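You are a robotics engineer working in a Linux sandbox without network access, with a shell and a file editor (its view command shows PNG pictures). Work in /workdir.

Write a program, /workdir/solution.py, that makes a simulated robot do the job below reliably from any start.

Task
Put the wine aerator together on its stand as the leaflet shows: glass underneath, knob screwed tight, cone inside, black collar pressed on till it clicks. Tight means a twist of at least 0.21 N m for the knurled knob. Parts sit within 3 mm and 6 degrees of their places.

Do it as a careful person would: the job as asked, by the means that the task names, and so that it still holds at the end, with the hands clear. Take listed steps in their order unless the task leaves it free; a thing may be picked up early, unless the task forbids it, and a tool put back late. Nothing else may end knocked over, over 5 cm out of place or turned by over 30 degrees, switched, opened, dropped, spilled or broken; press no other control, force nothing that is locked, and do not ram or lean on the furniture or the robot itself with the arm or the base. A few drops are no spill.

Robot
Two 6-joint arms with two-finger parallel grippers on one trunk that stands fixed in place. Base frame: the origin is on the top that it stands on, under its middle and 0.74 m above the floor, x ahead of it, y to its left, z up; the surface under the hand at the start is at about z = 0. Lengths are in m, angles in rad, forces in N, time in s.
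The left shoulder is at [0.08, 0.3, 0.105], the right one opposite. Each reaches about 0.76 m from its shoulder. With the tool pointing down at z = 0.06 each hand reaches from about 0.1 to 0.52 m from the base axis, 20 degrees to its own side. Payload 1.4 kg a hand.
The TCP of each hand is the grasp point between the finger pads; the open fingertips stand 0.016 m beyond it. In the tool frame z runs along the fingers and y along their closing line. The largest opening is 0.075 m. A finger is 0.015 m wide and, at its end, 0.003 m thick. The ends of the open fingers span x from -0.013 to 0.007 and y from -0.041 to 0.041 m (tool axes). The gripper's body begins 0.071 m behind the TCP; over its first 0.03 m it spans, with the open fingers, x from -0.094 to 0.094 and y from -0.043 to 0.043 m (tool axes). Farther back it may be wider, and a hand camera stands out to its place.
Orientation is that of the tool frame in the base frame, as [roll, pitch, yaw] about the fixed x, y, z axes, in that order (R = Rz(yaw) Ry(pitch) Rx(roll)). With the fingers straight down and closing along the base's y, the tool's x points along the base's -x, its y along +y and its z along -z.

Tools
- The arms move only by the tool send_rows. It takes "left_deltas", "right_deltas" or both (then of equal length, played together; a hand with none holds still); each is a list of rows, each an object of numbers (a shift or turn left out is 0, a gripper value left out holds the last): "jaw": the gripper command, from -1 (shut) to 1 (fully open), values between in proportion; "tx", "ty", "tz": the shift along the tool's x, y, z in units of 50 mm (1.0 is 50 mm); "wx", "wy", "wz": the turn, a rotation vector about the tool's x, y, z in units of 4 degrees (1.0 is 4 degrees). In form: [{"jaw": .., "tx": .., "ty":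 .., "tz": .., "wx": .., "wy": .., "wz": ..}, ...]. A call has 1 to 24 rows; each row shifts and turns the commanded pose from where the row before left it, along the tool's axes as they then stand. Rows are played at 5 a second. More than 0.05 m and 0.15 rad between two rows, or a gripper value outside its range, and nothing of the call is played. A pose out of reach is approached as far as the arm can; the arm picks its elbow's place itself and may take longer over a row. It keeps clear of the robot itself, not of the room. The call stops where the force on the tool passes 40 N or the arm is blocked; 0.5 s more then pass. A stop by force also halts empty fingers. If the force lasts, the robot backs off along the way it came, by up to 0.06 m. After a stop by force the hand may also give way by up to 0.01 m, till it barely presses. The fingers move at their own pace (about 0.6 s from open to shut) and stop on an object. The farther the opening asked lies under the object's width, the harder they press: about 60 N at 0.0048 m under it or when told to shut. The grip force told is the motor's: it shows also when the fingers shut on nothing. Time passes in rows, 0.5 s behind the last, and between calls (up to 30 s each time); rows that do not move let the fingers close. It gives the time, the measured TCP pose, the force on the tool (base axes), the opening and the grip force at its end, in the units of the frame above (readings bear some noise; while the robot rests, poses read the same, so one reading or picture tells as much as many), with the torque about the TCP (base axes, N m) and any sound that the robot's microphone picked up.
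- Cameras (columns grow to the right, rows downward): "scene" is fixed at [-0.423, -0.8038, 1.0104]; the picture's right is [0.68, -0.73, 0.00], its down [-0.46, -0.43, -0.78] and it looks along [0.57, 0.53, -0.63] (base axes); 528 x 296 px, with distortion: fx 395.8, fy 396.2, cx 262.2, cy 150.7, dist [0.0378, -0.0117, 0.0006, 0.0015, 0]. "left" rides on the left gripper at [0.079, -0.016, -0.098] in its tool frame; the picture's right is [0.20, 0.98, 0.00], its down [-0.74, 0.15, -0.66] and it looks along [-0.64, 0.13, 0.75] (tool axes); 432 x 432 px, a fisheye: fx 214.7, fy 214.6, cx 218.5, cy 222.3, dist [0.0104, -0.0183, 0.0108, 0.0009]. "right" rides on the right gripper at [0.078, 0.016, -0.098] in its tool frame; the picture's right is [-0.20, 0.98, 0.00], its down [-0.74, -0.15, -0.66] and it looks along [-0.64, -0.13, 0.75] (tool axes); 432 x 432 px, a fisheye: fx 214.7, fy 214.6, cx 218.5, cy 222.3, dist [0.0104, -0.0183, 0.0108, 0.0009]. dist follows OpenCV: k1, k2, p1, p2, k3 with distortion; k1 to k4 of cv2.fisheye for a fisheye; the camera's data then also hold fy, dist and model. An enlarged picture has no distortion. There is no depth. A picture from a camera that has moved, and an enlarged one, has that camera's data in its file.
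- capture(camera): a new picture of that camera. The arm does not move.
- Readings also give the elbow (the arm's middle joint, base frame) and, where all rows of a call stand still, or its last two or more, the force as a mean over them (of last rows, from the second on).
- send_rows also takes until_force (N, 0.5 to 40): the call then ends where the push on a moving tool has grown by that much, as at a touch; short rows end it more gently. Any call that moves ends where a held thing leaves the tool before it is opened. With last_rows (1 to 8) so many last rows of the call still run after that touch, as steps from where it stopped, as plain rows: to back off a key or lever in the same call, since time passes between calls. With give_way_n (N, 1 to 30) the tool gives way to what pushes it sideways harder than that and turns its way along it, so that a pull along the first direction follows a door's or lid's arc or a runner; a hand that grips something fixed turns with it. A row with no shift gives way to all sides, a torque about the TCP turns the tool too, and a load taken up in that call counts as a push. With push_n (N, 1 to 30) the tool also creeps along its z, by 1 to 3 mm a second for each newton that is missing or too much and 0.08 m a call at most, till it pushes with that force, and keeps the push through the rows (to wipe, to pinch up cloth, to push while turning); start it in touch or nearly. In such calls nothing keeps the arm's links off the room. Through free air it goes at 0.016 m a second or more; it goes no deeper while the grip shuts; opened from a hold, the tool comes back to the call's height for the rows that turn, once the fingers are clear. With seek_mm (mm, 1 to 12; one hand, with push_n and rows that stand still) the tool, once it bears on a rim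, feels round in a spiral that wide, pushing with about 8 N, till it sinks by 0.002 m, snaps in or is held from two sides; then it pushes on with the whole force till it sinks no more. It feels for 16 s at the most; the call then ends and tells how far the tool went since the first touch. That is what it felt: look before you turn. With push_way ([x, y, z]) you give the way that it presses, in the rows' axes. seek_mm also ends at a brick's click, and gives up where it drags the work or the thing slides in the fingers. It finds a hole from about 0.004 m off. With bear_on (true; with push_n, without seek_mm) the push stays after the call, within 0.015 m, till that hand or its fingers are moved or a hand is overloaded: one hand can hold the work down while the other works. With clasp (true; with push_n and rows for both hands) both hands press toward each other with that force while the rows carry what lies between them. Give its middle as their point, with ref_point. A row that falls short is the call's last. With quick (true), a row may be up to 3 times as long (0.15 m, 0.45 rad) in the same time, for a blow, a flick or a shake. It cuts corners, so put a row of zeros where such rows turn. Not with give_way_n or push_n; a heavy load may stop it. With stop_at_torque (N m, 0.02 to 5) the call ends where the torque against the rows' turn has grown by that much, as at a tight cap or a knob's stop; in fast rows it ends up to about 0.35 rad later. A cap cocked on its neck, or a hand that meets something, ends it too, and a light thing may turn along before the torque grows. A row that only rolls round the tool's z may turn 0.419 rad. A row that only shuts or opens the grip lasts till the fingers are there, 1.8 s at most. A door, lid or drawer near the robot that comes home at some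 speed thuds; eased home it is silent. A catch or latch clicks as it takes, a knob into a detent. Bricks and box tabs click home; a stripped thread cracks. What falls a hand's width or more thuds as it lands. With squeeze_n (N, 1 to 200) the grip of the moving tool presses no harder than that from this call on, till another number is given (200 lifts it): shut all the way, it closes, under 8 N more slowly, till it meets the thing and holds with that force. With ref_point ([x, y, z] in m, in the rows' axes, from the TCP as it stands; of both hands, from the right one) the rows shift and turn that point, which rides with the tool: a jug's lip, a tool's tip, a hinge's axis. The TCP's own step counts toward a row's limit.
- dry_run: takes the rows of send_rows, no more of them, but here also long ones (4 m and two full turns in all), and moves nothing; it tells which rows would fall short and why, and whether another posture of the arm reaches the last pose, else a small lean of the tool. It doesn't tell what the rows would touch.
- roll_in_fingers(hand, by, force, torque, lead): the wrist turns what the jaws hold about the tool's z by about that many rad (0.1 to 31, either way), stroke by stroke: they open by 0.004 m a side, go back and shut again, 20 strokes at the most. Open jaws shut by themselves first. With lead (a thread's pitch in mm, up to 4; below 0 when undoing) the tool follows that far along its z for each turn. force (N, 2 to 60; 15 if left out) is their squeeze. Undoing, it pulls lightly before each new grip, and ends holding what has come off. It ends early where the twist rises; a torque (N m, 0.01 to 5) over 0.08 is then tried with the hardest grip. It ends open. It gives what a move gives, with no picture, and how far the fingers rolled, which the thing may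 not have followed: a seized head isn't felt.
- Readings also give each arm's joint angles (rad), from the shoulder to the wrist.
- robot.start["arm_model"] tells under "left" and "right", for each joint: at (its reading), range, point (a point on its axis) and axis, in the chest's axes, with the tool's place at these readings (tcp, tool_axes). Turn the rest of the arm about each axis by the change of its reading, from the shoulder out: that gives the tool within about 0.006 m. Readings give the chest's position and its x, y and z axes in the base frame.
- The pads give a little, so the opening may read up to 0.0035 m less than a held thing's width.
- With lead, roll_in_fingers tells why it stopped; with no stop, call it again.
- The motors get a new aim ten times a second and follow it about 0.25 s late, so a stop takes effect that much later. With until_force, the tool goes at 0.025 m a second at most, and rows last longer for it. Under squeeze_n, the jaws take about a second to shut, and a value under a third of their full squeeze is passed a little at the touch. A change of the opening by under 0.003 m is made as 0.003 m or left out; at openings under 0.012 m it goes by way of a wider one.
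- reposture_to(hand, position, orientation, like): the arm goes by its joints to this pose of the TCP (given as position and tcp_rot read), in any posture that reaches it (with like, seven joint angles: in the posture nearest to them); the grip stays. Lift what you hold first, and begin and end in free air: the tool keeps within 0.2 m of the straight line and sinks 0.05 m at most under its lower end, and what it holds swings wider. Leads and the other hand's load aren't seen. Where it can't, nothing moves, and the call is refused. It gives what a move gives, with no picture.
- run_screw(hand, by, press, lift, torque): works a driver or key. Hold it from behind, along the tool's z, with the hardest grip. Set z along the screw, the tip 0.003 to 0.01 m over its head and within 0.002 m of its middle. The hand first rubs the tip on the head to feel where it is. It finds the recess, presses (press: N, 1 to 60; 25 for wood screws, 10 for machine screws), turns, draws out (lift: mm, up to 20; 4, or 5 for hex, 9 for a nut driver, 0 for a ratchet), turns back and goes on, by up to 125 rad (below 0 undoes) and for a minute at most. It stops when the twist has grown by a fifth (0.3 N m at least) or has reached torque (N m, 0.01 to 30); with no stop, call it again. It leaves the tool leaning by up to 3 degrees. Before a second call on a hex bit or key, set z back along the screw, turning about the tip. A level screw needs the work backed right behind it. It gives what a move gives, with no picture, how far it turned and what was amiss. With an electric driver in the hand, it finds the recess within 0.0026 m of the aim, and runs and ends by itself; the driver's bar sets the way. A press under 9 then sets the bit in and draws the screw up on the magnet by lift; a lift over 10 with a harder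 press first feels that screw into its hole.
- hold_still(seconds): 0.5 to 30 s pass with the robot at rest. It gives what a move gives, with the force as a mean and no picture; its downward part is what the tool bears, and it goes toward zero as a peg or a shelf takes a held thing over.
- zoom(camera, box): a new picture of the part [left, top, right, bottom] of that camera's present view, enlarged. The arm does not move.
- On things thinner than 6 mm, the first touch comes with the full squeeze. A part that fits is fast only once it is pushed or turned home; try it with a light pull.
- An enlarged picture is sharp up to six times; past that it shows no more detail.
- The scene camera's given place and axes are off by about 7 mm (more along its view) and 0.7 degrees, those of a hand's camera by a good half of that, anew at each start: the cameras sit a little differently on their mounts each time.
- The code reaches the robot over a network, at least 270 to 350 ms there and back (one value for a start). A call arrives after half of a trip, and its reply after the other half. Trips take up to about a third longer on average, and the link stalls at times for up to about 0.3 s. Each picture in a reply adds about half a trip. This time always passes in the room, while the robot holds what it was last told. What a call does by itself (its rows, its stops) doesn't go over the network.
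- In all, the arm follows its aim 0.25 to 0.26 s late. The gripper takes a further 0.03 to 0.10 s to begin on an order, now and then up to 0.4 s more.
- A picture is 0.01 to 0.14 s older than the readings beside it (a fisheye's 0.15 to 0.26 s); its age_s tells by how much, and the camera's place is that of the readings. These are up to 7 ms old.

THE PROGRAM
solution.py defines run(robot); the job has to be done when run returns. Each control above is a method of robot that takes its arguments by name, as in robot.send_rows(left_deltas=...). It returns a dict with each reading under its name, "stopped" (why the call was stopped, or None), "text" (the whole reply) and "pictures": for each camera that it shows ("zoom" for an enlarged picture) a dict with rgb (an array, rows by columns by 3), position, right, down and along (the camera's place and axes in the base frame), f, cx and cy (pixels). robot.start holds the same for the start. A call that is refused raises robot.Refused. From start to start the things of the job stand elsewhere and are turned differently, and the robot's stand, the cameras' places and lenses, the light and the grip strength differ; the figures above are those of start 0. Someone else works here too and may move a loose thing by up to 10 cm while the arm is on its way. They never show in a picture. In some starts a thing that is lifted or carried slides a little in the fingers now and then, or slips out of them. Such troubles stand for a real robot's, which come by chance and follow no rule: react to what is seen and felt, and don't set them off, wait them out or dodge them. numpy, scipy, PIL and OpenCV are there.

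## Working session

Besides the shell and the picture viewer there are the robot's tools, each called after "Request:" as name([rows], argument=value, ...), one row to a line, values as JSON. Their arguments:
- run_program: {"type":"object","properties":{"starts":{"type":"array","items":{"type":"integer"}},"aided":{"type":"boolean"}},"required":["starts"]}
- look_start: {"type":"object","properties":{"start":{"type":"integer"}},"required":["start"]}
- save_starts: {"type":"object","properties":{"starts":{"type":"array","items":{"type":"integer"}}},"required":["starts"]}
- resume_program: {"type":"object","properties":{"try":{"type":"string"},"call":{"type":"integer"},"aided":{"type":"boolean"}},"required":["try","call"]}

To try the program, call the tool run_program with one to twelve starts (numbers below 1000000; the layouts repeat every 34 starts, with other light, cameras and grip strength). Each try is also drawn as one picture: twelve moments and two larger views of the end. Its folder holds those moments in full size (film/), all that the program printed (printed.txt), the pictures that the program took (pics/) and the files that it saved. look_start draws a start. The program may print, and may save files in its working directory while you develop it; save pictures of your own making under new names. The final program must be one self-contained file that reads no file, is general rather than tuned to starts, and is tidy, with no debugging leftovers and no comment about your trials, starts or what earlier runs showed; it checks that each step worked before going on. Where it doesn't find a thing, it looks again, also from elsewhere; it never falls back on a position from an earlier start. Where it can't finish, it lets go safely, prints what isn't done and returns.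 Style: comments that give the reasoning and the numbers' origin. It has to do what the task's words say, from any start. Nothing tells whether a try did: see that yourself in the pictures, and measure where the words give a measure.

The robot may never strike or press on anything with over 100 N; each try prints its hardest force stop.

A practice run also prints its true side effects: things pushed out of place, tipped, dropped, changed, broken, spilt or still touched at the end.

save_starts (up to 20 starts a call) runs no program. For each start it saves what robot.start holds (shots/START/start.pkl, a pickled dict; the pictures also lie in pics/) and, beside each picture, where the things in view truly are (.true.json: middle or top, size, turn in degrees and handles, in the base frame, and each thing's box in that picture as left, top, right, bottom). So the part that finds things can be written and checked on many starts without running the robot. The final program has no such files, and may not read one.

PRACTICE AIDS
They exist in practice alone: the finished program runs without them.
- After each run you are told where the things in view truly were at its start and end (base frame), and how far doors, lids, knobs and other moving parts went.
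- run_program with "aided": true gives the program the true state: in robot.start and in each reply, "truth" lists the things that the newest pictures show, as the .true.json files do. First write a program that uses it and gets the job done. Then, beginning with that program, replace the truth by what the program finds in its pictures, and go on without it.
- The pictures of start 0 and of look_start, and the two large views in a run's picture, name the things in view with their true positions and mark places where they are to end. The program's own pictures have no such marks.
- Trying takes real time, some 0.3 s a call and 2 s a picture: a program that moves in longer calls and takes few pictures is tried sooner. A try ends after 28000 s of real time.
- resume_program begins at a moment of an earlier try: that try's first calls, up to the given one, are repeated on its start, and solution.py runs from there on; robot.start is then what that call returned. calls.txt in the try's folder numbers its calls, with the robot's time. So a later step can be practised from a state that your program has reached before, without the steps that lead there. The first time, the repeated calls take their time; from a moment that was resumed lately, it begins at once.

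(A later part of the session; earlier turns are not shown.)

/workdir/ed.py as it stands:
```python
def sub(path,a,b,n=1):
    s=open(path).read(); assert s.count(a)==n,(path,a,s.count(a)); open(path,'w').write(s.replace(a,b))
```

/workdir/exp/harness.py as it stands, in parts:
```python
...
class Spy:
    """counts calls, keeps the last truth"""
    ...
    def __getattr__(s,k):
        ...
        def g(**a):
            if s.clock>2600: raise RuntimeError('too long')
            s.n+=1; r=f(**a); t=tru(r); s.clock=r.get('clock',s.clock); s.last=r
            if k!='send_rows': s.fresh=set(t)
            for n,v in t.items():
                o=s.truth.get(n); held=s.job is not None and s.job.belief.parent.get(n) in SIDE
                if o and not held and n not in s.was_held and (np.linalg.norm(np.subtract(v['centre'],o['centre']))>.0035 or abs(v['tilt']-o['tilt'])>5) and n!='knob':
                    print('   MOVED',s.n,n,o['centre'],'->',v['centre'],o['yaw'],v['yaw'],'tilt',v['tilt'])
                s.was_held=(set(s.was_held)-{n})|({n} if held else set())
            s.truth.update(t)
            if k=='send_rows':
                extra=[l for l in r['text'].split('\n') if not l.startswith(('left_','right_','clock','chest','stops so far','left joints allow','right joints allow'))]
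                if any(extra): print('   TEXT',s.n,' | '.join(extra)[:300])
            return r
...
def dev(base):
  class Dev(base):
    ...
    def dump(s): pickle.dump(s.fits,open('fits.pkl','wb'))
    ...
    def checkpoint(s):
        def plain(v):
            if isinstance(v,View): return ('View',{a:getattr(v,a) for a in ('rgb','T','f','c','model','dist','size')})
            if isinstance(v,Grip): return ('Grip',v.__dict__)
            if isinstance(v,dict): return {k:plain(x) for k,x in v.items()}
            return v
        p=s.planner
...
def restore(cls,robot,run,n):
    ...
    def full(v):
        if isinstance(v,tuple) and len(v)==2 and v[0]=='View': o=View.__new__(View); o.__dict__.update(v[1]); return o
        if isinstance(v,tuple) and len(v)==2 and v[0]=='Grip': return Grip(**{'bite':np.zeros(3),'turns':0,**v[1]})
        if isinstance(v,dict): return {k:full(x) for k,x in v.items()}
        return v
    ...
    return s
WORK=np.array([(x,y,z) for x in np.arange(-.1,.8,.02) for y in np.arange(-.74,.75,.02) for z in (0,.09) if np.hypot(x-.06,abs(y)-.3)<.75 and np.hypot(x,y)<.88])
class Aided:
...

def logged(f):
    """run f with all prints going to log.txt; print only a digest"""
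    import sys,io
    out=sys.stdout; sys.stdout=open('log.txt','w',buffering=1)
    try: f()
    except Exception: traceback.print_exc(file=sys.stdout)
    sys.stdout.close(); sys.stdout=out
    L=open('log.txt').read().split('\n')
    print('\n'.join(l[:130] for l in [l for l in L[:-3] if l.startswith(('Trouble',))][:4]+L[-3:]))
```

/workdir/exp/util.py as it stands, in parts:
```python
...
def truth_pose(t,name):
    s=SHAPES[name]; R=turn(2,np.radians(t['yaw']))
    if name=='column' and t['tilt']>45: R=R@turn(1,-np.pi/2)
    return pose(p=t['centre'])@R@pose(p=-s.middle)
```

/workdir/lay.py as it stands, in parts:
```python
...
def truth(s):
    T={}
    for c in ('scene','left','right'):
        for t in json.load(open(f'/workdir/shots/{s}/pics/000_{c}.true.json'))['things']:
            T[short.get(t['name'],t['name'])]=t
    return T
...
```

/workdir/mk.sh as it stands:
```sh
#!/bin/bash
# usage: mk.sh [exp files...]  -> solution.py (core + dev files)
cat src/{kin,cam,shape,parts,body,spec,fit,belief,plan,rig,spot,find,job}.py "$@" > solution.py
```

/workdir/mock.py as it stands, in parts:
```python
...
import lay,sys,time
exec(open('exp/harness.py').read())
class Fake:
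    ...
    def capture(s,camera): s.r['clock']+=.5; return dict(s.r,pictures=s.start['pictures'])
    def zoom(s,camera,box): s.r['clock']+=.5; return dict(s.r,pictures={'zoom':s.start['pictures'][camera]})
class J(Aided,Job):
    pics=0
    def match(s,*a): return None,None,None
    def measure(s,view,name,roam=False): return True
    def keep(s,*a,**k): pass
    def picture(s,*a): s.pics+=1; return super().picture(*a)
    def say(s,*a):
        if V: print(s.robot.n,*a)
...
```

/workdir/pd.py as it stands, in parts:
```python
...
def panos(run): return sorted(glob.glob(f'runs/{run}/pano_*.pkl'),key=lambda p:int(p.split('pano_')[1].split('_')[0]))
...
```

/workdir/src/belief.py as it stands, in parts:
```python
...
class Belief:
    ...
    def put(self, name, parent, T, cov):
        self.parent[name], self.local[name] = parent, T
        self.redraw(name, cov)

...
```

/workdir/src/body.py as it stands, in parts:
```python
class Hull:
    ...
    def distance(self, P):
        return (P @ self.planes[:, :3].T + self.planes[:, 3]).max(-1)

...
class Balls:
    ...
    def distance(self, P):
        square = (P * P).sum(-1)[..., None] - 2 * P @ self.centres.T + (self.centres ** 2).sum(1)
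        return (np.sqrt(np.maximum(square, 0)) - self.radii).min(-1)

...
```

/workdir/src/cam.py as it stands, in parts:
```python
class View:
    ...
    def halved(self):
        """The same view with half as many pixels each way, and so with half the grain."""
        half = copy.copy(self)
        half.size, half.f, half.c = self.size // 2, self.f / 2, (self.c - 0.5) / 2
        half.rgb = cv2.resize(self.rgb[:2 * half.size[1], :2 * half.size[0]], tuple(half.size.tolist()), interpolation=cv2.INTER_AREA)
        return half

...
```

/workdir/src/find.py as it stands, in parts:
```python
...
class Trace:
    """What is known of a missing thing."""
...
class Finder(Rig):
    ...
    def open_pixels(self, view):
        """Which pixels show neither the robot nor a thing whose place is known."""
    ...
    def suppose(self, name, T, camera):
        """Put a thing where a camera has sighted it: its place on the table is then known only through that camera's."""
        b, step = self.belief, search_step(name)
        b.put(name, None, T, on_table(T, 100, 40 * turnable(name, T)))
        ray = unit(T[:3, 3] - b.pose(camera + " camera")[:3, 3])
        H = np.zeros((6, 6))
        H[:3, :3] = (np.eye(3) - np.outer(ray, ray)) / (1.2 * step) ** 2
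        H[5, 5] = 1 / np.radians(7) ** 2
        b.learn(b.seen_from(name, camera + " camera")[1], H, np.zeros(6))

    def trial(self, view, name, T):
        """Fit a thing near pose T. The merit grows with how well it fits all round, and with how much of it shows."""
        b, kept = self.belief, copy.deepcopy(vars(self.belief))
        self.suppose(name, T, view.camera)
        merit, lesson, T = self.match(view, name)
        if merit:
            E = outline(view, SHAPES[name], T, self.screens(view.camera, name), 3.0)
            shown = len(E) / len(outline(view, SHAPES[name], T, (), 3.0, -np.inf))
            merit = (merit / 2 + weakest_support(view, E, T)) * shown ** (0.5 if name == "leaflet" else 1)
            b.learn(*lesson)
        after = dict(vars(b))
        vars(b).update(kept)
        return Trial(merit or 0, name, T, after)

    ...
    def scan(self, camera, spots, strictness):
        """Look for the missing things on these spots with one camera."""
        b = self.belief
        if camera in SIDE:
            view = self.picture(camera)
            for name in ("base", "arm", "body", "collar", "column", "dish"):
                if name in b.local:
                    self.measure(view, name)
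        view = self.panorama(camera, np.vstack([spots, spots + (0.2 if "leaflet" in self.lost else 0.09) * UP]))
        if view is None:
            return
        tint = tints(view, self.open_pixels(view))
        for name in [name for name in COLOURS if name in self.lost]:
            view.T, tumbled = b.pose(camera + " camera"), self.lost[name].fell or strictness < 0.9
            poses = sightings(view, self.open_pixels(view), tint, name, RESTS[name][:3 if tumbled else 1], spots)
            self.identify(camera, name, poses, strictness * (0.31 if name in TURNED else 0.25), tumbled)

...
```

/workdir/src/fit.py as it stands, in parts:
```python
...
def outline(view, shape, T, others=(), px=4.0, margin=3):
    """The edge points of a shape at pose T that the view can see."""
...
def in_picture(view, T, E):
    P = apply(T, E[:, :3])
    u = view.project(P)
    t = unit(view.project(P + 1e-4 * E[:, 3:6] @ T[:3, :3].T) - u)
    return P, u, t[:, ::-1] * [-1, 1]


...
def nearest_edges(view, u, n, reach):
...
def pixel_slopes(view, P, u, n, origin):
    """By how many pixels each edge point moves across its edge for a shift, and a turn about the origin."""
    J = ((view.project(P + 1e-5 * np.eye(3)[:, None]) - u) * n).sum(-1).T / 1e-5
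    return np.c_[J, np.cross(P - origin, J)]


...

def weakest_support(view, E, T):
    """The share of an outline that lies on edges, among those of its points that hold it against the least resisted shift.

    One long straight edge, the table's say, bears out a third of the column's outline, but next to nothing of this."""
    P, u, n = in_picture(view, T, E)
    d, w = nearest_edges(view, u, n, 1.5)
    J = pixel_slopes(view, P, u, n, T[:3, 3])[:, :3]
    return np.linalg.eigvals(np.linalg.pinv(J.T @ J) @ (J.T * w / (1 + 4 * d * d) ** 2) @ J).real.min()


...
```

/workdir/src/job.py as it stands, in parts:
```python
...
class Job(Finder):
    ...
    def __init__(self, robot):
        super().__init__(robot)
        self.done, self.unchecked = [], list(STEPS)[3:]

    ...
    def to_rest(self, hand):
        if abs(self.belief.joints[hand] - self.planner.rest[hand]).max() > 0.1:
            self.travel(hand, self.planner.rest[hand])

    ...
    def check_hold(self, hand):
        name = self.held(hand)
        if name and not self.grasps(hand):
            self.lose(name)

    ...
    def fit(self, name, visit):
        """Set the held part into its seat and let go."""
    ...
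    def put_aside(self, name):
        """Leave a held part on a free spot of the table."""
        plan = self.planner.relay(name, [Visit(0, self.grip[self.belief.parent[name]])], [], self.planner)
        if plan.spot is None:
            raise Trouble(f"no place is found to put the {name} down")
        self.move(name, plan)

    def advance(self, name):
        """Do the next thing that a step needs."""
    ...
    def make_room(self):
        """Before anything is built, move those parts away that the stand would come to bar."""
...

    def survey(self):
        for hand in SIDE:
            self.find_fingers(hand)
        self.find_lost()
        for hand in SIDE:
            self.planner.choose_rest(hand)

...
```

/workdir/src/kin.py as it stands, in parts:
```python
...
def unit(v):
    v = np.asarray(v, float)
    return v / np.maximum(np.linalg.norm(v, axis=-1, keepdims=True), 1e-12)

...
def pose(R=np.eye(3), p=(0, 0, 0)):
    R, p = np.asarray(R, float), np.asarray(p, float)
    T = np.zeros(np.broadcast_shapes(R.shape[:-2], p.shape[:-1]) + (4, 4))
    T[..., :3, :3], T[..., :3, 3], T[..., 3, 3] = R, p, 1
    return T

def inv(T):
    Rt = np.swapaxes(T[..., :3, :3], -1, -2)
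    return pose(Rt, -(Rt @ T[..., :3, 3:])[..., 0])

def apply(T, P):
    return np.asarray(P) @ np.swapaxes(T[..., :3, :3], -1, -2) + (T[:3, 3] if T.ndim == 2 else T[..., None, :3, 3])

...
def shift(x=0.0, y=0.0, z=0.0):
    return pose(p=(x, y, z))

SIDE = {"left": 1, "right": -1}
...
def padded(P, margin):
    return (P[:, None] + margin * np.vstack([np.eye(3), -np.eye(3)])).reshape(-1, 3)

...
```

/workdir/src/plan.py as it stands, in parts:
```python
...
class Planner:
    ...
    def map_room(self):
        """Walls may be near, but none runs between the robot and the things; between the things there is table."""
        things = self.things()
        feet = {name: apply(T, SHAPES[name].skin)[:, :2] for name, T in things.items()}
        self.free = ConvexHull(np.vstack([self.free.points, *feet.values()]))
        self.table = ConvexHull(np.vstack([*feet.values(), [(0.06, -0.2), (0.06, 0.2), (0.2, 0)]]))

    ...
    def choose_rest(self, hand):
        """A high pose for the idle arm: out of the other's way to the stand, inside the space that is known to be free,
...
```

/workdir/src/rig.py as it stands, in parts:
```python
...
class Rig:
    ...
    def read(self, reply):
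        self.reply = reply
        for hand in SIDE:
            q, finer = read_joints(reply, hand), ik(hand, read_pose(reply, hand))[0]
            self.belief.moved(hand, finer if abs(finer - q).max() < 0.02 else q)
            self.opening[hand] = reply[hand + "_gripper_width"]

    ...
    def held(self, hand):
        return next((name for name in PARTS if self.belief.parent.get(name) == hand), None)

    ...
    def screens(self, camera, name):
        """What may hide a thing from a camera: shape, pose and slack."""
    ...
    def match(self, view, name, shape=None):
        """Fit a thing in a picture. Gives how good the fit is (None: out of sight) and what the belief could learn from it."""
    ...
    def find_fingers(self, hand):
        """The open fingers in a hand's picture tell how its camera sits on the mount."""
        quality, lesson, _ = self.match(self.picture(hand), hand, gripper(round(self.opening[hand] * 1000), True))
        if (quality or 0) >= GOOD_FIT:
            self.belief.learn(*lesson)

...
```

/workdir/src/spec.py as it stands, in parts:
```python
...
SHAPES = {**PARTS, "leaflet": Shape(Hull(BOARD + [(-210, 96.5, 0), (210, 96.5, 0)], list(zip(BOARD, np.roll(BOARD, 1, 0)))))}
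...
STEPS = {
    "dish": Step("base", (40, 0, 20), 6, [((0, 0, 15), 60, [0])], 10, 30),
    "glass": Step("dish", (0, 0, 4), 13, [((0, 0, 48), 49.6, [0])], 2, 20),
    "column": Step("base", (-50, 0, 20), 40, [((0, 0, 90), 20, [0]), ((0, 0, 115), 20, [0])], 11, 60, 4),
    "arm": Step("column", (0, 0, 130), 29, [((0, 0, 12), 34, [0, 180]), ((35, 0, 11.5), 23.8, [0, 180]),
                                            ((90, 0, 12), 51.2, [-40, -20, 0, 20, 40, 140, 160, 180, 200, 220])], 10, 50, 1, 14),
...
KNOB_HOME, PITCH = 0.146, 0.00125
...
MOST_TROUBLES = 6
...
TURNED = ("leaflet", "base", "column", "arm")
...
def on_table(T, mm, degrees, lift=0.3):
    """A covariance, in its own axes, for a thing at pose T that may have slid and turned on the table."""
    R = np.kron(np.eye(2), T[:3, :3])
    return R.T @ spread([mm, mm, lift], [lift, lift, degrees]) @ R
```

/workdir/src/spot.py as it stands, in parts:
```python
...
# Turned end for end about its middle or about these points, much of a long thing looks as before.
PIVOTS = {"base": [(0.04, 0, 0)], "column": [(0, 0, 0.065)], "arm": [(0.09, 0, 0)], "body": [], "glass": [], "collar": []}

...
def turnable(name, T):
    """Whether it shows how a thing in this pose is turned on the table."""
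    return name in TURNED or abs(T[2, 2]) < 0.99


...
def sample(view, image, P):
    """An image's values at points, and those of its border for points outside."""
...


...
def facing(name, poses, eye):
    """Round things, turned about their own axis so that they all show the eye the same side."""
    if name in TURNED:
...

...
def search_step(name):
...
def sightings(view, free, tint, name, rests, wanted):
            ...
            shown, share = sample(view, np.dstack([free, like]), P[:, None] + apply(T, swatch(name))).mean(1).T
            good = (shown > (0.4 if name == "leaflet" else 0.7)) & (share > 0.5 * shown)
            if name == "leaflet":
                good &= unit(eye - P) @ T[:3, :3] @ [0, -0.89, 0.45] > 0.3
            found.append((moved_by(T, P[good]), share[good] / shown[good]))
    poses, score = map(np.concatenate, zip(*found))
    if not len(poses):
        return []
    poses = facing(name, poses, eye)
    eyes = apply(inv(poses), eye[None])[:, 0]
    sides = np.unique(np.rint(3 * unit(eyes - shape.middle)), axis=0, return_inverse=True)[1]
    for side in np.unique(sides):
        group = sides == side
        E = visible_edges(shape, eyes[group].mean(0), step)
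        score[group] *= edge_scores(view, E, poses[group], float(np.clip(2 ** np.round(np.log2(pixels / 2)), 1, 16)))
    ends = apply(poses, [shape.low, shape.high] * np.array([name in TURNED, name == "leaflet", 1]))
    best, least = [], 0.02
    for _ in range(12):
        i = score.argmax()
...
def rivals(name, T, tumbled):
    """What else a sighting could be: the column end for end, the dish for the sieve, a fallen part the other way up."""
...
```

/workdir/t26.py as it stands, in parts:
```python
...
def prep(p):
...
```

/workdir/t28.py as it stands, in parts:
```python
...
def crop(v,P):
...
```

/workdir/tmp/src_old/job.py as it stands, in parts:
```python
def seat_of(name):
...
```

View /workdir/tmp/a.png

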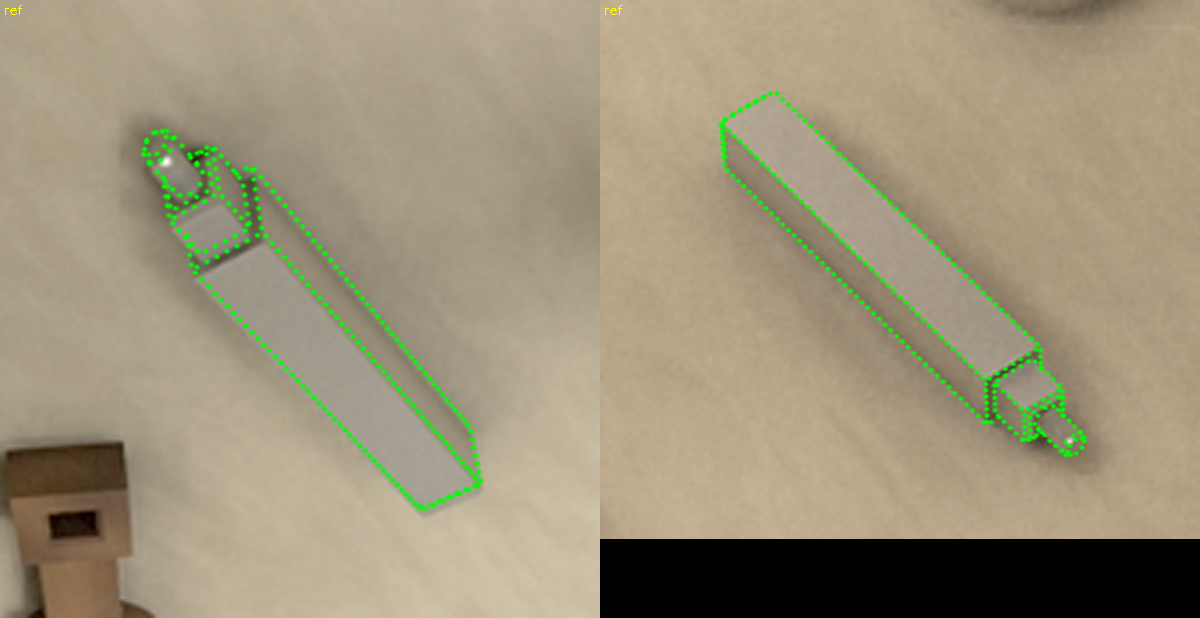

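```bash
cd /workdir && export OMP_NUM_THREADS=1 OPENBLAS_NUM_THREADS=1; ulimit -v 2500000; cat > t34.py <<'E'
from t28 import *
S=SHAPES['column']
for run in sys.argv[1:]:
  for p in panos(run)[:7]:
    v,j,things=prep(p); b=j.belief
    if 'column' not in things: continue
    T=things['column']; w=v.halved(); free=j.open_pixels(w)
    if sample(w,free,apply(T,S.skin)).mean()<.8: continue
    o=[]
    for U in [T]+[r[1] for r in rivals('column',T,0)]:
        v.T=b.pose(v.camera+' camera'); z=crop(v,padded(apply(T,S.skin),.03)); kept=copy.deepcopy(vars(b)); j.suppose('column',U,v.camera)
        q,l,V=j.match(z,'column'); E=outline(z,S,V,j.screens(v.camera,'column'),3.); vars(b).update(kept)
        if not q: o.append('-'); continue
        P,u,n=in_picture(z,V,E); d,wt=nearest_edges(z,u,n,1.5); s=wt/(1+4*d*d)**2; k=E[:,2]>.133
        o.append('%s q%.2f w%.2f t%.2f n%3d'%('ok ' if V[:3,2]@T[:3,2]>0 else 'FLP',q,weakest_support(z,E,V),s[k].sum()/max(k.sum(),1),k.sum()))
    print(p[14:-4].ljust(22),' | '.join(o),flush=True)
E
(timeout 500 python t34.py 038_start{46,47,48,49,50,51} > tmp/o1.txt &  timeout 500 python t34.py 038_start{52,53,56,59,60,65} > tmp/o2.txt; wait); cat tmp/o1.txt tmp/o2.txt
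```

```text
46/pano_26_scene_0     ok  q0.43 w0.17 t0.16 n 70 | FLP q0.32 w0.03 t0.11 n 53 | FLP q0.37 w0.10 t0.02 n 52
46/pano_90_right_2     ok  q0.27 w0.16 t0.04 n 54 | FLP q0.26 w0.03 t0.00 n 13 | FLP q0.30 w0.12 t0.00 n 12
47/pano_67_right_1     ok  q0.39 w0.18 t0.21 n 71 | FLP q0.25 w0.02 t0.01 n 34 | FLP q0.37 w0.24 t0.02 n 26
48/pano_24_scene_0     ok  q0.49 w0.24 t0.20 n 57 | FLP q0.38 w0.03 t0.31 n 72 | FLP q0.42 w0.13 t0.03 n 70
48/pano_70_left_1      ok  q0.30 w0.06 t0.17 n 60 | FLP q0.25 w0.08 t0.08 n 71 | FLP q0.30 w0.03 t0.00 n  3
49/pano_17_scene_0     ok  q0.44 w0.18 t0.15 n 66 | FLP q0.34 w0.05 t0.08 n 53 | FLP q0.41 w0.17 t0.02 n 46
49/pano_88_right_2     ok  q0.48 w0.22 t0.18 n 72 | FLP q0.41 w0.08 t0.01 n 44 | FLP q0.44 w0.22 t0.01 n 44
50/pano_25_scene_0     ok  q0.53 w0.20 t0.27 n 75 | FLP q0.46 w0.13 t0.11 n 47 | FLP q0.48 w0.11 t0.01 n 42
50/pano_58_scene_1     ok  q0.57 w0.24 t0.30 n 77 | FLP q0.46 w0.01 t0.00 n 49 | FLP q0.52 w0.16 t0.00 n 49
50/pano_78_scene_2     ok  q0.22 w0.09 t0.09 n 75 | FLP q0.16 w0.02 t0.01 n 47 | FLP q0.20 w0.03 t0.00 n 47
51/pano_17_scene_0     ok  q0.38 w0.14 t0.24 n 69 | FLP q0.30 w0.01 t0.04 n 44 | FLP q0.35 w0.09 t0.00 n 43
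51/pano_62_right_1     ok  q0.37 w0.18 t0.14 n 85 | FLP q0.29 w0.03 t0.01 n 39 | FLP q0.35 w0.15 t0.01 n 39
52/pano_21_scene_0     ok  q0.53 w0.21 t0.18 n 72 | FLP q0.42 w0.12 t0.11 n 57 | FLP q0.50 w0.17 t0.01 n 49
52/pano_59_scene_1     ok  q0.15 w0.05 t0.11 n 72 | FLP q0.11 w0.02 t0.01 n 57 | FLP q0.14 w0.00 t0.02 n 52
52/pano_69_left_1      ok  q0.29 w0.10 t0.15 n 52 | FLP q0.20 w0.02 t0.01 n 22 | FLP q0.28 w0.07 t0.06 n 21
52/pano_84_right_2     ok  q0.39 w0.21 t0.24 n 71 | FLP q0.33 w0.14 t0.12 n 48 | FLP q0.36 w0.14 t0.01 n 47
53/pano_17_scene_0     ok  q0.45 w0.15 t0.21 n 57 | FLP q0.31 w0.03 t0.05 n 72 | FLP q0.38 w0.08 t0.01 n 72
53/pano_65_right_1     ok  q0.24 w0.01 t0.19 n 79 | FLP q0.17 w0.00 t0.03 n 59 | FLP q0.25 w0.02 t0.03 n 59
53/pano_87_left_2      ok  q0.36 w0.19 t0.16 n 53 | FLP q0.29 w0.12 t0.01 n 91 | FLP q0.30 w0.13 t0.01 n 90
56/pano_59_right_1     ok  q0.50 w0.22 t0.18 n 63 | FLP q0.38 w0.10 t0.12 n 39 | FLP q0.46 w0.20 t0.00 n 37
59/pano_55_scene_1     ok  q0.45 w0.16 t0.19 n 57 | FLP q0.34 w0.02 t0.14 n 72 | FLP q0.42 w0.14 t0.03 n 55
59/pano_69_left_1      ok  q0.48 w0.15 t0.21 n 79 | FLP q0.42 w0.12 t0.22 n 57 | FLP q0.45 w0.08 t0.01 n 56
59/pano_88_right_2     ok  q0.50 w0.25 t0.22 n 64 | FLP q0.39 w0.03 t0.07 n 28 | FLP q0.48 w0.19 t0.00 n 28
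60/pano_23_scene_0     ok  q0.52 w0.23 t0.18 n 71 | FLP q0.40 w0.02 t0.03 n 47 | FLP q0.46 w0.14 t0.00 n 47
60/pano_66_right_1     ok  q0.50 w0.29 t0.25 n 74 | FLP q0.44 w0.19 t0.00 n 35 | FLP q0.47 w0.25 t0.00 n 35
65/pano_19_scene_0     ok  q0.30 w0.23 t0.18 n 56 | FLP q0.21 w0.01 t0.28 n 50 | FLP q0.30 w0.18 t0.00 n  2
65/pano_87_right_2     ok  q0.43 w0.25 t0.25 n 76 | FLP q0.38 w0.18 t0.02 n 29 | FLP q0.40 w0.22 t0.03 n 29
```

```bash
cd /workdir && export OMP_NUM_THREADS=1 OPENBLAS_NUM_THREADS=1; ulimit -v 2500000; cat ed.py; python - <<'E'
from ed import sub
sub('src/fit.py','''def weakest_support(view, E, T):
    """The share of an outline that lies on edges, among those of its points that hold it against the least resisted shift.

    One long straight edge, the table's say, bears out a third of the column's outline, but next to nothing of this."""
    P, u, n = in_picture(view, T, E)
    d, w = nearest_edges(view, u, n, 1.5)
    J = pixel_slopes(view, P, u, n, T[:3, 3])[:, :3]
    return np.linalg.eigvals(np.linalg.pinv(J.T @ J) @ (J.T * w / (1 + 4 * d * d) ** 2) @ J).real.min()
''','''def weakest_support(view, E, T, telling):
    """The share of an outline that lies on edges: among the telling points, or those that hold it against the least resisted shift.

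    One long straight edge, the table's say, bears out a third of the column's outline, but next to nothing of this."""
    P, u, n = in_picture(view, T, E)
    d, w = nearest_edges(view, u, n, 1.5)
    J, w = pixel_slopes(view, P, u, n, T[:3, 3])[:, :3], w / (1 + 4 * d * d) ** 2
    return min(np.linalg.eigvals(np.linalg.pinv(J.T @ J) @ (J.T * w) @ J).real.min(), w[telling].sum() / max(telling.sum(), 20))
''')
sub('src/find.py','''            merit = (merit / 2 + weakest_support(view, E, T)) * shown ** (0.5 if name == "leaflet" else 1)
''','''            # Only its tenon and stud tell the column's two ends apart.
            telling = (E[:, 2] > 0.133) | (name != "column")
            merit = (merit / 2 + weakest_support(view, E, T, telling)) * shown ** (0.5 if name == "leaflet" else 1)
''')
sub('src/find.py','''        b, step = self.belief, search_step(name)
        b.put(name, None, T, on_table(T, 100, 40 * turnable(name, T)))
        ray = unit(T[:3, 3] - b.pose(camera + " camera")[:3, 3])
        H = np.zeros((6, 6))
        H[:3, :3] = (np.eye(3) - np.outer(ray, ray)) / (1.2 * step) ** 2
''','''        b, shape = self.belief, SHAPES[name]
        b.put(name, None, T, on_table(T, 100, 40 * turnable(name, T)))
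        ray = unit(T[:3, 3] - b.pose(camera + " camera")[:3, 3])
        # A sighting is as coarse as its grid, and a long thing may be a tenth of its length off along itself.
        across = (np.eye(3) - np.outer(ray, ray)) @ T[:3, :3] * np.maximum(1.2 * search_step(name), 0.1 * (shape.high - shape.low))
        H = np.zeros((6, 6))
        H[:3, :3] = np.linalg.pinv(across @ across.T, 1e-6)
''')
sub('src/spot.py','''PIVOTS = {"base": [(0.04, 0, 0)], "column": [(0, 0, 0.065)], "arm": [(0.09, 0, 0)], "body": [], "glass": [], "collar": []}''',
'''PIVOTS = {"base": [(0.04, 0, 0)], "column": [(0, 0, 0.065)], "arm": [(0.09, 0, 0)], "body": [], "glass": [], "collar": []}''')
sub('src/spot.py','''    poses = facing(name, poses, eye)
''','''    poses = facing(name, poses, eye)
    score *= shape.distance(apply(inv(poses), [(0, 0, 0.01), (0.06, 0.3, 0.01), (0.06, -0.3, 0.01)])).min(1) > 0.02
''')
sub('src/find.py','''strictness * (0.31 if name in TURNED else 0.25), tumbled)''','''strictness * (0.31 if name in TURNED else 0.18 if name == "glass" else 0.25), tumbled)''')
E
(timeout 560 python t31.py 038_start{46,47,48,49,50,51} > tmp/o1.txt &  timeout 560 python t31.py 038_start{52,53,56,59,60,65} > tmp/o2.txt; wait); cat tmp/o1.txt tmp/o2.txt | cut -c1-260 | grep -v "miss \[\]$"
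```

```text
def sub(path,a,b,n=1):
    s=open(path).read(); assert s.count(a)==n,(path,a,s.count(a)); open(path,'w').write(s.replace(a,b))
46/pano_90_right_2 7s 14 found 4 L miss [('dish', [[(0.17, 'dish'), (0.14, 'sieve')]]), ('column', [[(0.03, 'column')], [(0.05, 'column')], [(0.11, 'column')]]), ('body', []), ('collar', []), ('sieve', [[(0.14, 'sieve'), (0.21, 'dish')]])]
47/pano_57_scene_1 9s 21 found 6 L miss [('base', [[(0.24, 'base'), (0.17, 'base'), (0.1, 'base')], [(0.17, 'base'), (0.24, 'base'), (0.24, 'base')]])]
48/pano_70_left_1 11s 14 found 5  miss [('glass', [[(0.13, 'glass')], [(0.03, 'glass')], [(0.02, 'glass')]]), ('column', [[(0.05, 'column')], [(0.04, 'column')]])]
48/pano_83_scene_2 8s 14 found 6 L miss [('dish', [[(0.12, 'dish')]]), ('knob', [[(0.15, 'knob')]])]
49/pano_55_scene_1 7s 13 found 4 L miss [('glass', [[(0.18, 'glass')], [(0.05, 'glass')]]), ('collar', [[(0.23, 'collar')]]), ('sieve', [[(0.16, 'sieve'), (0.08, 'dish')]])]
50/pano_25_scene_0 17s 16 found 9  miss [('leaflet', [[(0.29, 'leaflet')], [(0.17, 'leaflet')]])]
50/pano_58_scene_1 7s 16 found 5 L miss [('base', [[(0.21, 'base'), (0.1, 'base'), (0.15, 'base')], [(0.1, 'base')]]), ('glass', [[(0.13, 'glass')], [(0.05, 'glass')], [(0.05, 'glass')]]), ('body', [[(0.15, 'body')]]), ('cone', [[(0.11, 'cone')], [(0.09, 'cone
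50/pano_78_scene_2 6s 14 found 3 L miss [('dish', [[(0.15, 'dish'), (0.16, 'sieve')]]), ('column', [[(0.19, 'column'), (0.18, 'column'), (0.17, 'column')], [(0.17, 'column'), (0.19, 'column'), (0.13, 'column')], [(0.08, 'column')]]), ('knob', [[(0.24, 'knob')]
50/pano_92_right_2 8s 19 found 7 L miss [('glass', [[(0.1, 'glass')], [(0.03, 'glass')], [(0.06, 'glass')]])]
51/pano_62_right_1 11s 12 found 3  miss [('glass', [[(0.03, 'glass')], [(0.02, 'glass')], [(0.02, 'glass')]])]
51/pano_71_scene_2 6s 15 found 4  miss [('glass', [[(0.17, 'glass')], [(0.05, 'glass')]])]
52/pano_59_scene_1 9s 14 found 3  miss [('base', [[(0.2, 'base'), (0.14, 'base'), (0.09, 'base')], [(0.14, 'base')]]), ('column', [[(0.13, 'column')], [(0.08, 'column')], [(0.12, 'column')]]), ('knob', [[(0.17, 'knob')]]), ('body', [[(0.15, 'body')]]), ('colla
52/pano_69_left_1 10s 22 found 2  miss [('base', [[(0.31, 'base'), (0.13, 'base'), (0.1, 'base')], [(0.12, 'base')], [(0.1, 'base')]]), ('dish', [[(0.17, 'dish'), (0.29, 'sieve')], [(0.23, 'dish'), (0.16, 'sieve')]]), ('glass', [[(0.09, 'glass')], [(0.02, 'gla
53/pano_65_right_1 6s 9 found 1  miss [('column', [[(0.15, 'column')], [(0.12, 'column')]]), ('knob', [[(0.1, 'knob')]])]
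53/pano_87_left_2 8s 19 found 9 L miss [('body', [[(0.23, 'body')]])]
59/pano_55_scene_1 6s 13 found 7 L miss [('body', [[(0.07, 'body')]])]
65/pano_51_scene_1 5s 17 found 2 L miss [('knob', [[(0.24, 'knob')]]), ('body', [[(0.1, 'body')]]), ('sieve', [[(0.07, 'sieve')]])]
65/pano_65_left_1 7s 15 found 6  miss [('glass', [[(0.14, 'glass')], [(0.02, 'glass')], [(0.07, 'glass')]])]
65/pano_87_right_2 20s 13 found 6  miss [('dish', [[(0.2, 'dish'), (0.2, 'sieve')]]), ('leaflet', [[(0.27, 'leaflet')]])]
```

```bash
cd /workdir && wc -l tmp/o1.txt tmp/o2.txt && grep -h "BAD" tmp/o1.txt tmp/o2.txt | sed 's/miss.*BAD/BAD/' | cut -c1-300; echo ---; grep -n "telling" src/*.py | cut -c1-150; cat st.py
```

```text
  42 tmp/o1.txt
  42 tmp/o2.txt
  84 total
---
src/find.py:117:            telling = (E[:, 2] > 0.133) | (name != "column")
src/find.py:118:            merit = (merit / 2 + weakest_support(view, E, T, telling)) * shown ** (0.5 if name == "leaflet" else 1)
src/fit.py:87:def weakest_support(view, E, T, telling):
src/fit.py:88:    """The share of an outline that lies on edges: among the telling points, or those that hold it against the least resisted shift.
src/fit.py:94:    return min(np.linalg.eigvals(np.linalg.pinv(J.T @ J) @ (J.T * w) @ J).real.min(), w[telling].sum() / max(telling.sum(), 20))
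"""st.py run: per start and part: number of tries at the rim (f = first step heights), time"""
import re,sys,glob,collections
for p in sorted(glob.glob('runs/%s_*/log.txt'%sys.argv[1]),key=lambda p:int(p.split('start')[1].split('/')[0])):
    n=collections.Counter(); u=collections.Counter(); prev=None; last=''; st=0; tw=[]; pr=0
    for l in open(p):
        m=re.search(r'(line up|down) (\w+)',l)
        if m:
            if m[1]=='down' and prev!=('down',m[2]): n[m[2]]+=1
            if m[1]=='line up': u[m[2]]+=1
            prev=(m[1],m[2])
        if ' stroke ' in l: st+=1; last=l.split('stroke')[1].strip()
        if ' press ' in l: pr=l.split('press')[1].split()[0]
    print(p.split('/')[1][4:],' '.join('%s %d/%d'%(k[:4],n[k],u[k]) for k in n),'| strokes',st,last,'| press',pr)
```

```bash
cd /workdir && export OMP_NUM_THREADS=1 OPENBLAS_NUM_THREADS=1; python - <<'E'
from ed import sub
s=open('src/job.py').read()
i=s.index('    def survey(self):')
s=s[:i]+'''    def take_stock(self):
        """Find what is missing, and give the steps that are still to do."""
        self.find_lost()
        if not self.surveyed:
            for hand in SIDE:
                self.planner.choose_rest(hand)
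            self.surveyed = True
        self.done = [name for name in self.done if self.belief.parent[name] == STEPS[name].on]
        return [name for name in STEPS if name not in self.done]

    def work(self):
        troubles = 0
        for hand in SIDE:
            self.find_fingers(hand)
        for _ in range(60):
            try:
                todo = self.take_stock()
                if not todo or troubles >= MOST_TROUBLES:
                    break
                self.make_room()
                self.advance(todo[0])
            except Trouble as trouble:
                troubles += 1
                print(f"Trouble: {trouble}")
                for hand in SIDE:
                    self.check_hold(hand)
                if troubles > MOST_TROUBLES:
                    break
        for hand in SIDE:
            try:
                if name := self.held(hand):
                    self.put_aside(name)
                self.to_rest(hand)
            except Trouble as trouble:
                print(f"Trouble: {trouble}")
        undone = [name for name in STEPS if name not in self.done]
        print(f"Not done: {', '.join(undone)}." if undone else "The aerator is put together.")
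'''
s=s.replace("self.done, self.unchecked = [], list(STEPS)[3:]","self.done, self.unchecked, self.surveyed = [], list(STEPS)[3:], False")
open('src/job.py','w').write(s)
sub('exp/harness.py','s.clock>2600','s.clock>3200')
E
cat > exp/e17.py <<'E'
def verdict(j):
    """errors of the parts against their places, by the last truth"""
    for c in ('scene','left','right'): j.robot.capture(camera=c)
    t=j.robot.truth
    if 'base' not in t: return 'no truth'
    T={'base':truth_pose(t['base'],'base')}; o=[]
    for n,s in STEPS.items():
        T[n]=T[s.on]@(shift(z=KNOB_HOME) if n=='knob' else shift(z=.078) if n=='collar' else seat_of(n))
        if n in t:
            d=1000*np.linalg.norm(apply(T[n],SHAPES[n].middle)-t[n]['centre'])
            if d>2.5 or t[n]['tilt']>4: o.append('%s %.0fmm %.0fdeg'%(n,d,t[n]['tilt']))
    return o
def finish(j):
    try: j.work()
    finally: j.say('DONE',len(j.done),verdict(j)); j.dump()
class Logging:
    def scan(j,cam,*a):
        j.say('scan',cam,list(j.lost)); super().scan(cam,*a)
    def panorama(j,cam,P):
        v=super().panorama(cam,P)
        if v is not None:
            k=j.robot.n; cv2.imwrite(f'pano_{k}_{cam}.png',v.rgb[:,:,::-1])
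            pickle.dump(dict(view={a:getattr(v,a) for a in ('T','f','c','model','dist','size','camera')},truth=dict(j.robot.truth),belief=j.belief.__dict__,opening=j.opening,
              things={n:j.belief.pose(n) for n in SHAPES if n in j.belief.local}),open(f'pano_{k}_{cam}.pkl','wb'))
        return v
    def find_lost(j):
        names=list(j.lost)
        if names and j.planner.table is not None: j.checkpoint()
        super().find_lost()
        for n in names:
            t=j.robot.truth.get(n)
            if t and n in j.belief.local:
                T=j.belief.pose(n); j.say('FOUND',n,j.belief.parent[n],(1000*(apply(T,SHAPES[n].middle)-t['centre'])).round(0),'tilt %.0f/%.0f'%(np.degrees(np.arccos(np.clip(T[2,2],-1,1))),t['tilt']))
class J(Logging,Job): pass
def run(robot):
    def f():
        j=dev(J)(Spy(robot)); j.robot.job=j; finish(j)
    logged(f)
E
python - <<'E'
from ed import sub
sub('/workdir/exp/harness.py',"        if isinstance(v,Grip): return ('Grip',v.__dict__)\n","        if isinstance(v,Grip): return ('Grip',v.__dict__)\n            if isinstance(v,Trace): return ('Trace',v.__dict__)\n")
sub('/workdir/exp/harness.py',"        if isinstance(v,dict): return {k:full(x)","        if isinstance(v,tuple) and len(v)==2 and v[0]=='Trace': return Trace(**v[1])\n        if isinstance(v,dict): return {k:full(x)")
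s=open('/workdir/exp/harness.py').read()
i=s.index('WORK=np.array'); k=s.index('def logged')
open('/workdir/exp/aided_old.py','w').write(s[i:k])
open('/workdir/exp/harness.py','w').write(s[:i]+s[k:])
m=open('/workdir/mock.py').read()
m=m.replace("class J(Aided,Job):\n    pics=0\n","""class J(Job):
    pics=0
    def find_lost(j):
        for n in list(j.lost):
            if n in j.robot.truth:
                T=truth_pose(j.robot.truth[n],n); j.belief.put(n,None,T,on_table(T,8,3 if n in TURNED else 0))
        if j.lost: j.planner.map_room()
        j.lost={}
""").replace("def measure(s,view,name,roam=False)","def measure(s,view,name,**k)")
open('/workdir/mock.py','w').write(m)
E
sed -n 35,48p exp/harness.py; ./mk.sh exp/util.py exp/harness.py exp/e17.py && python -c "import solution" && timeout 500 python mock.py 12 18
```

```text
    def checkpoint(s):
        def plain(v):
            if isinstance(v,View): return ('View',{a:getattr(v,a) for a in ('rgb','T','f','c','model','dist','size')})
            if isinstance(v,Grip): return ('Grip',v.__dict__)
            if isinstance(v,Trace): return ('Trace',v.__dict__)
            if isinstance(v,dict): return {k:plain(x) for k,x in v.items()}
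            return v
        p=s.planner
        d=dict(belief=s.belief.__dict__,planner=dict(rest=p.rest,failed=p.failed,barred=p.barred,free=p.free.points,table=p.table.points),truth=s.robot.truth,
               more=plain({k:v for k,v in s.__dict__.items() if k not in ('belief','planner','robot','reply')}))
        pickle.dump(d,open('ck_%d.pkl'%s.robot.n,'wb')); s.dump()
  return Dev
def restore(cls,robot,run,n):
    d=pickle.load(open(f'/workdir/runs/{run}/ck_{n}.pkl','rb')); s=cls.__new__(cls); s.robot=Spy(robot,n); s.robot.job=s; s.robot.truth={**d['truth'],**s.robot.truth}
The aerator is put together.
12 9 calls 501 pics 187 clock 1219 cpu 12
The aerator is put together.
18 9 calls 514 pics 190 clock 1250 cpu 14
```

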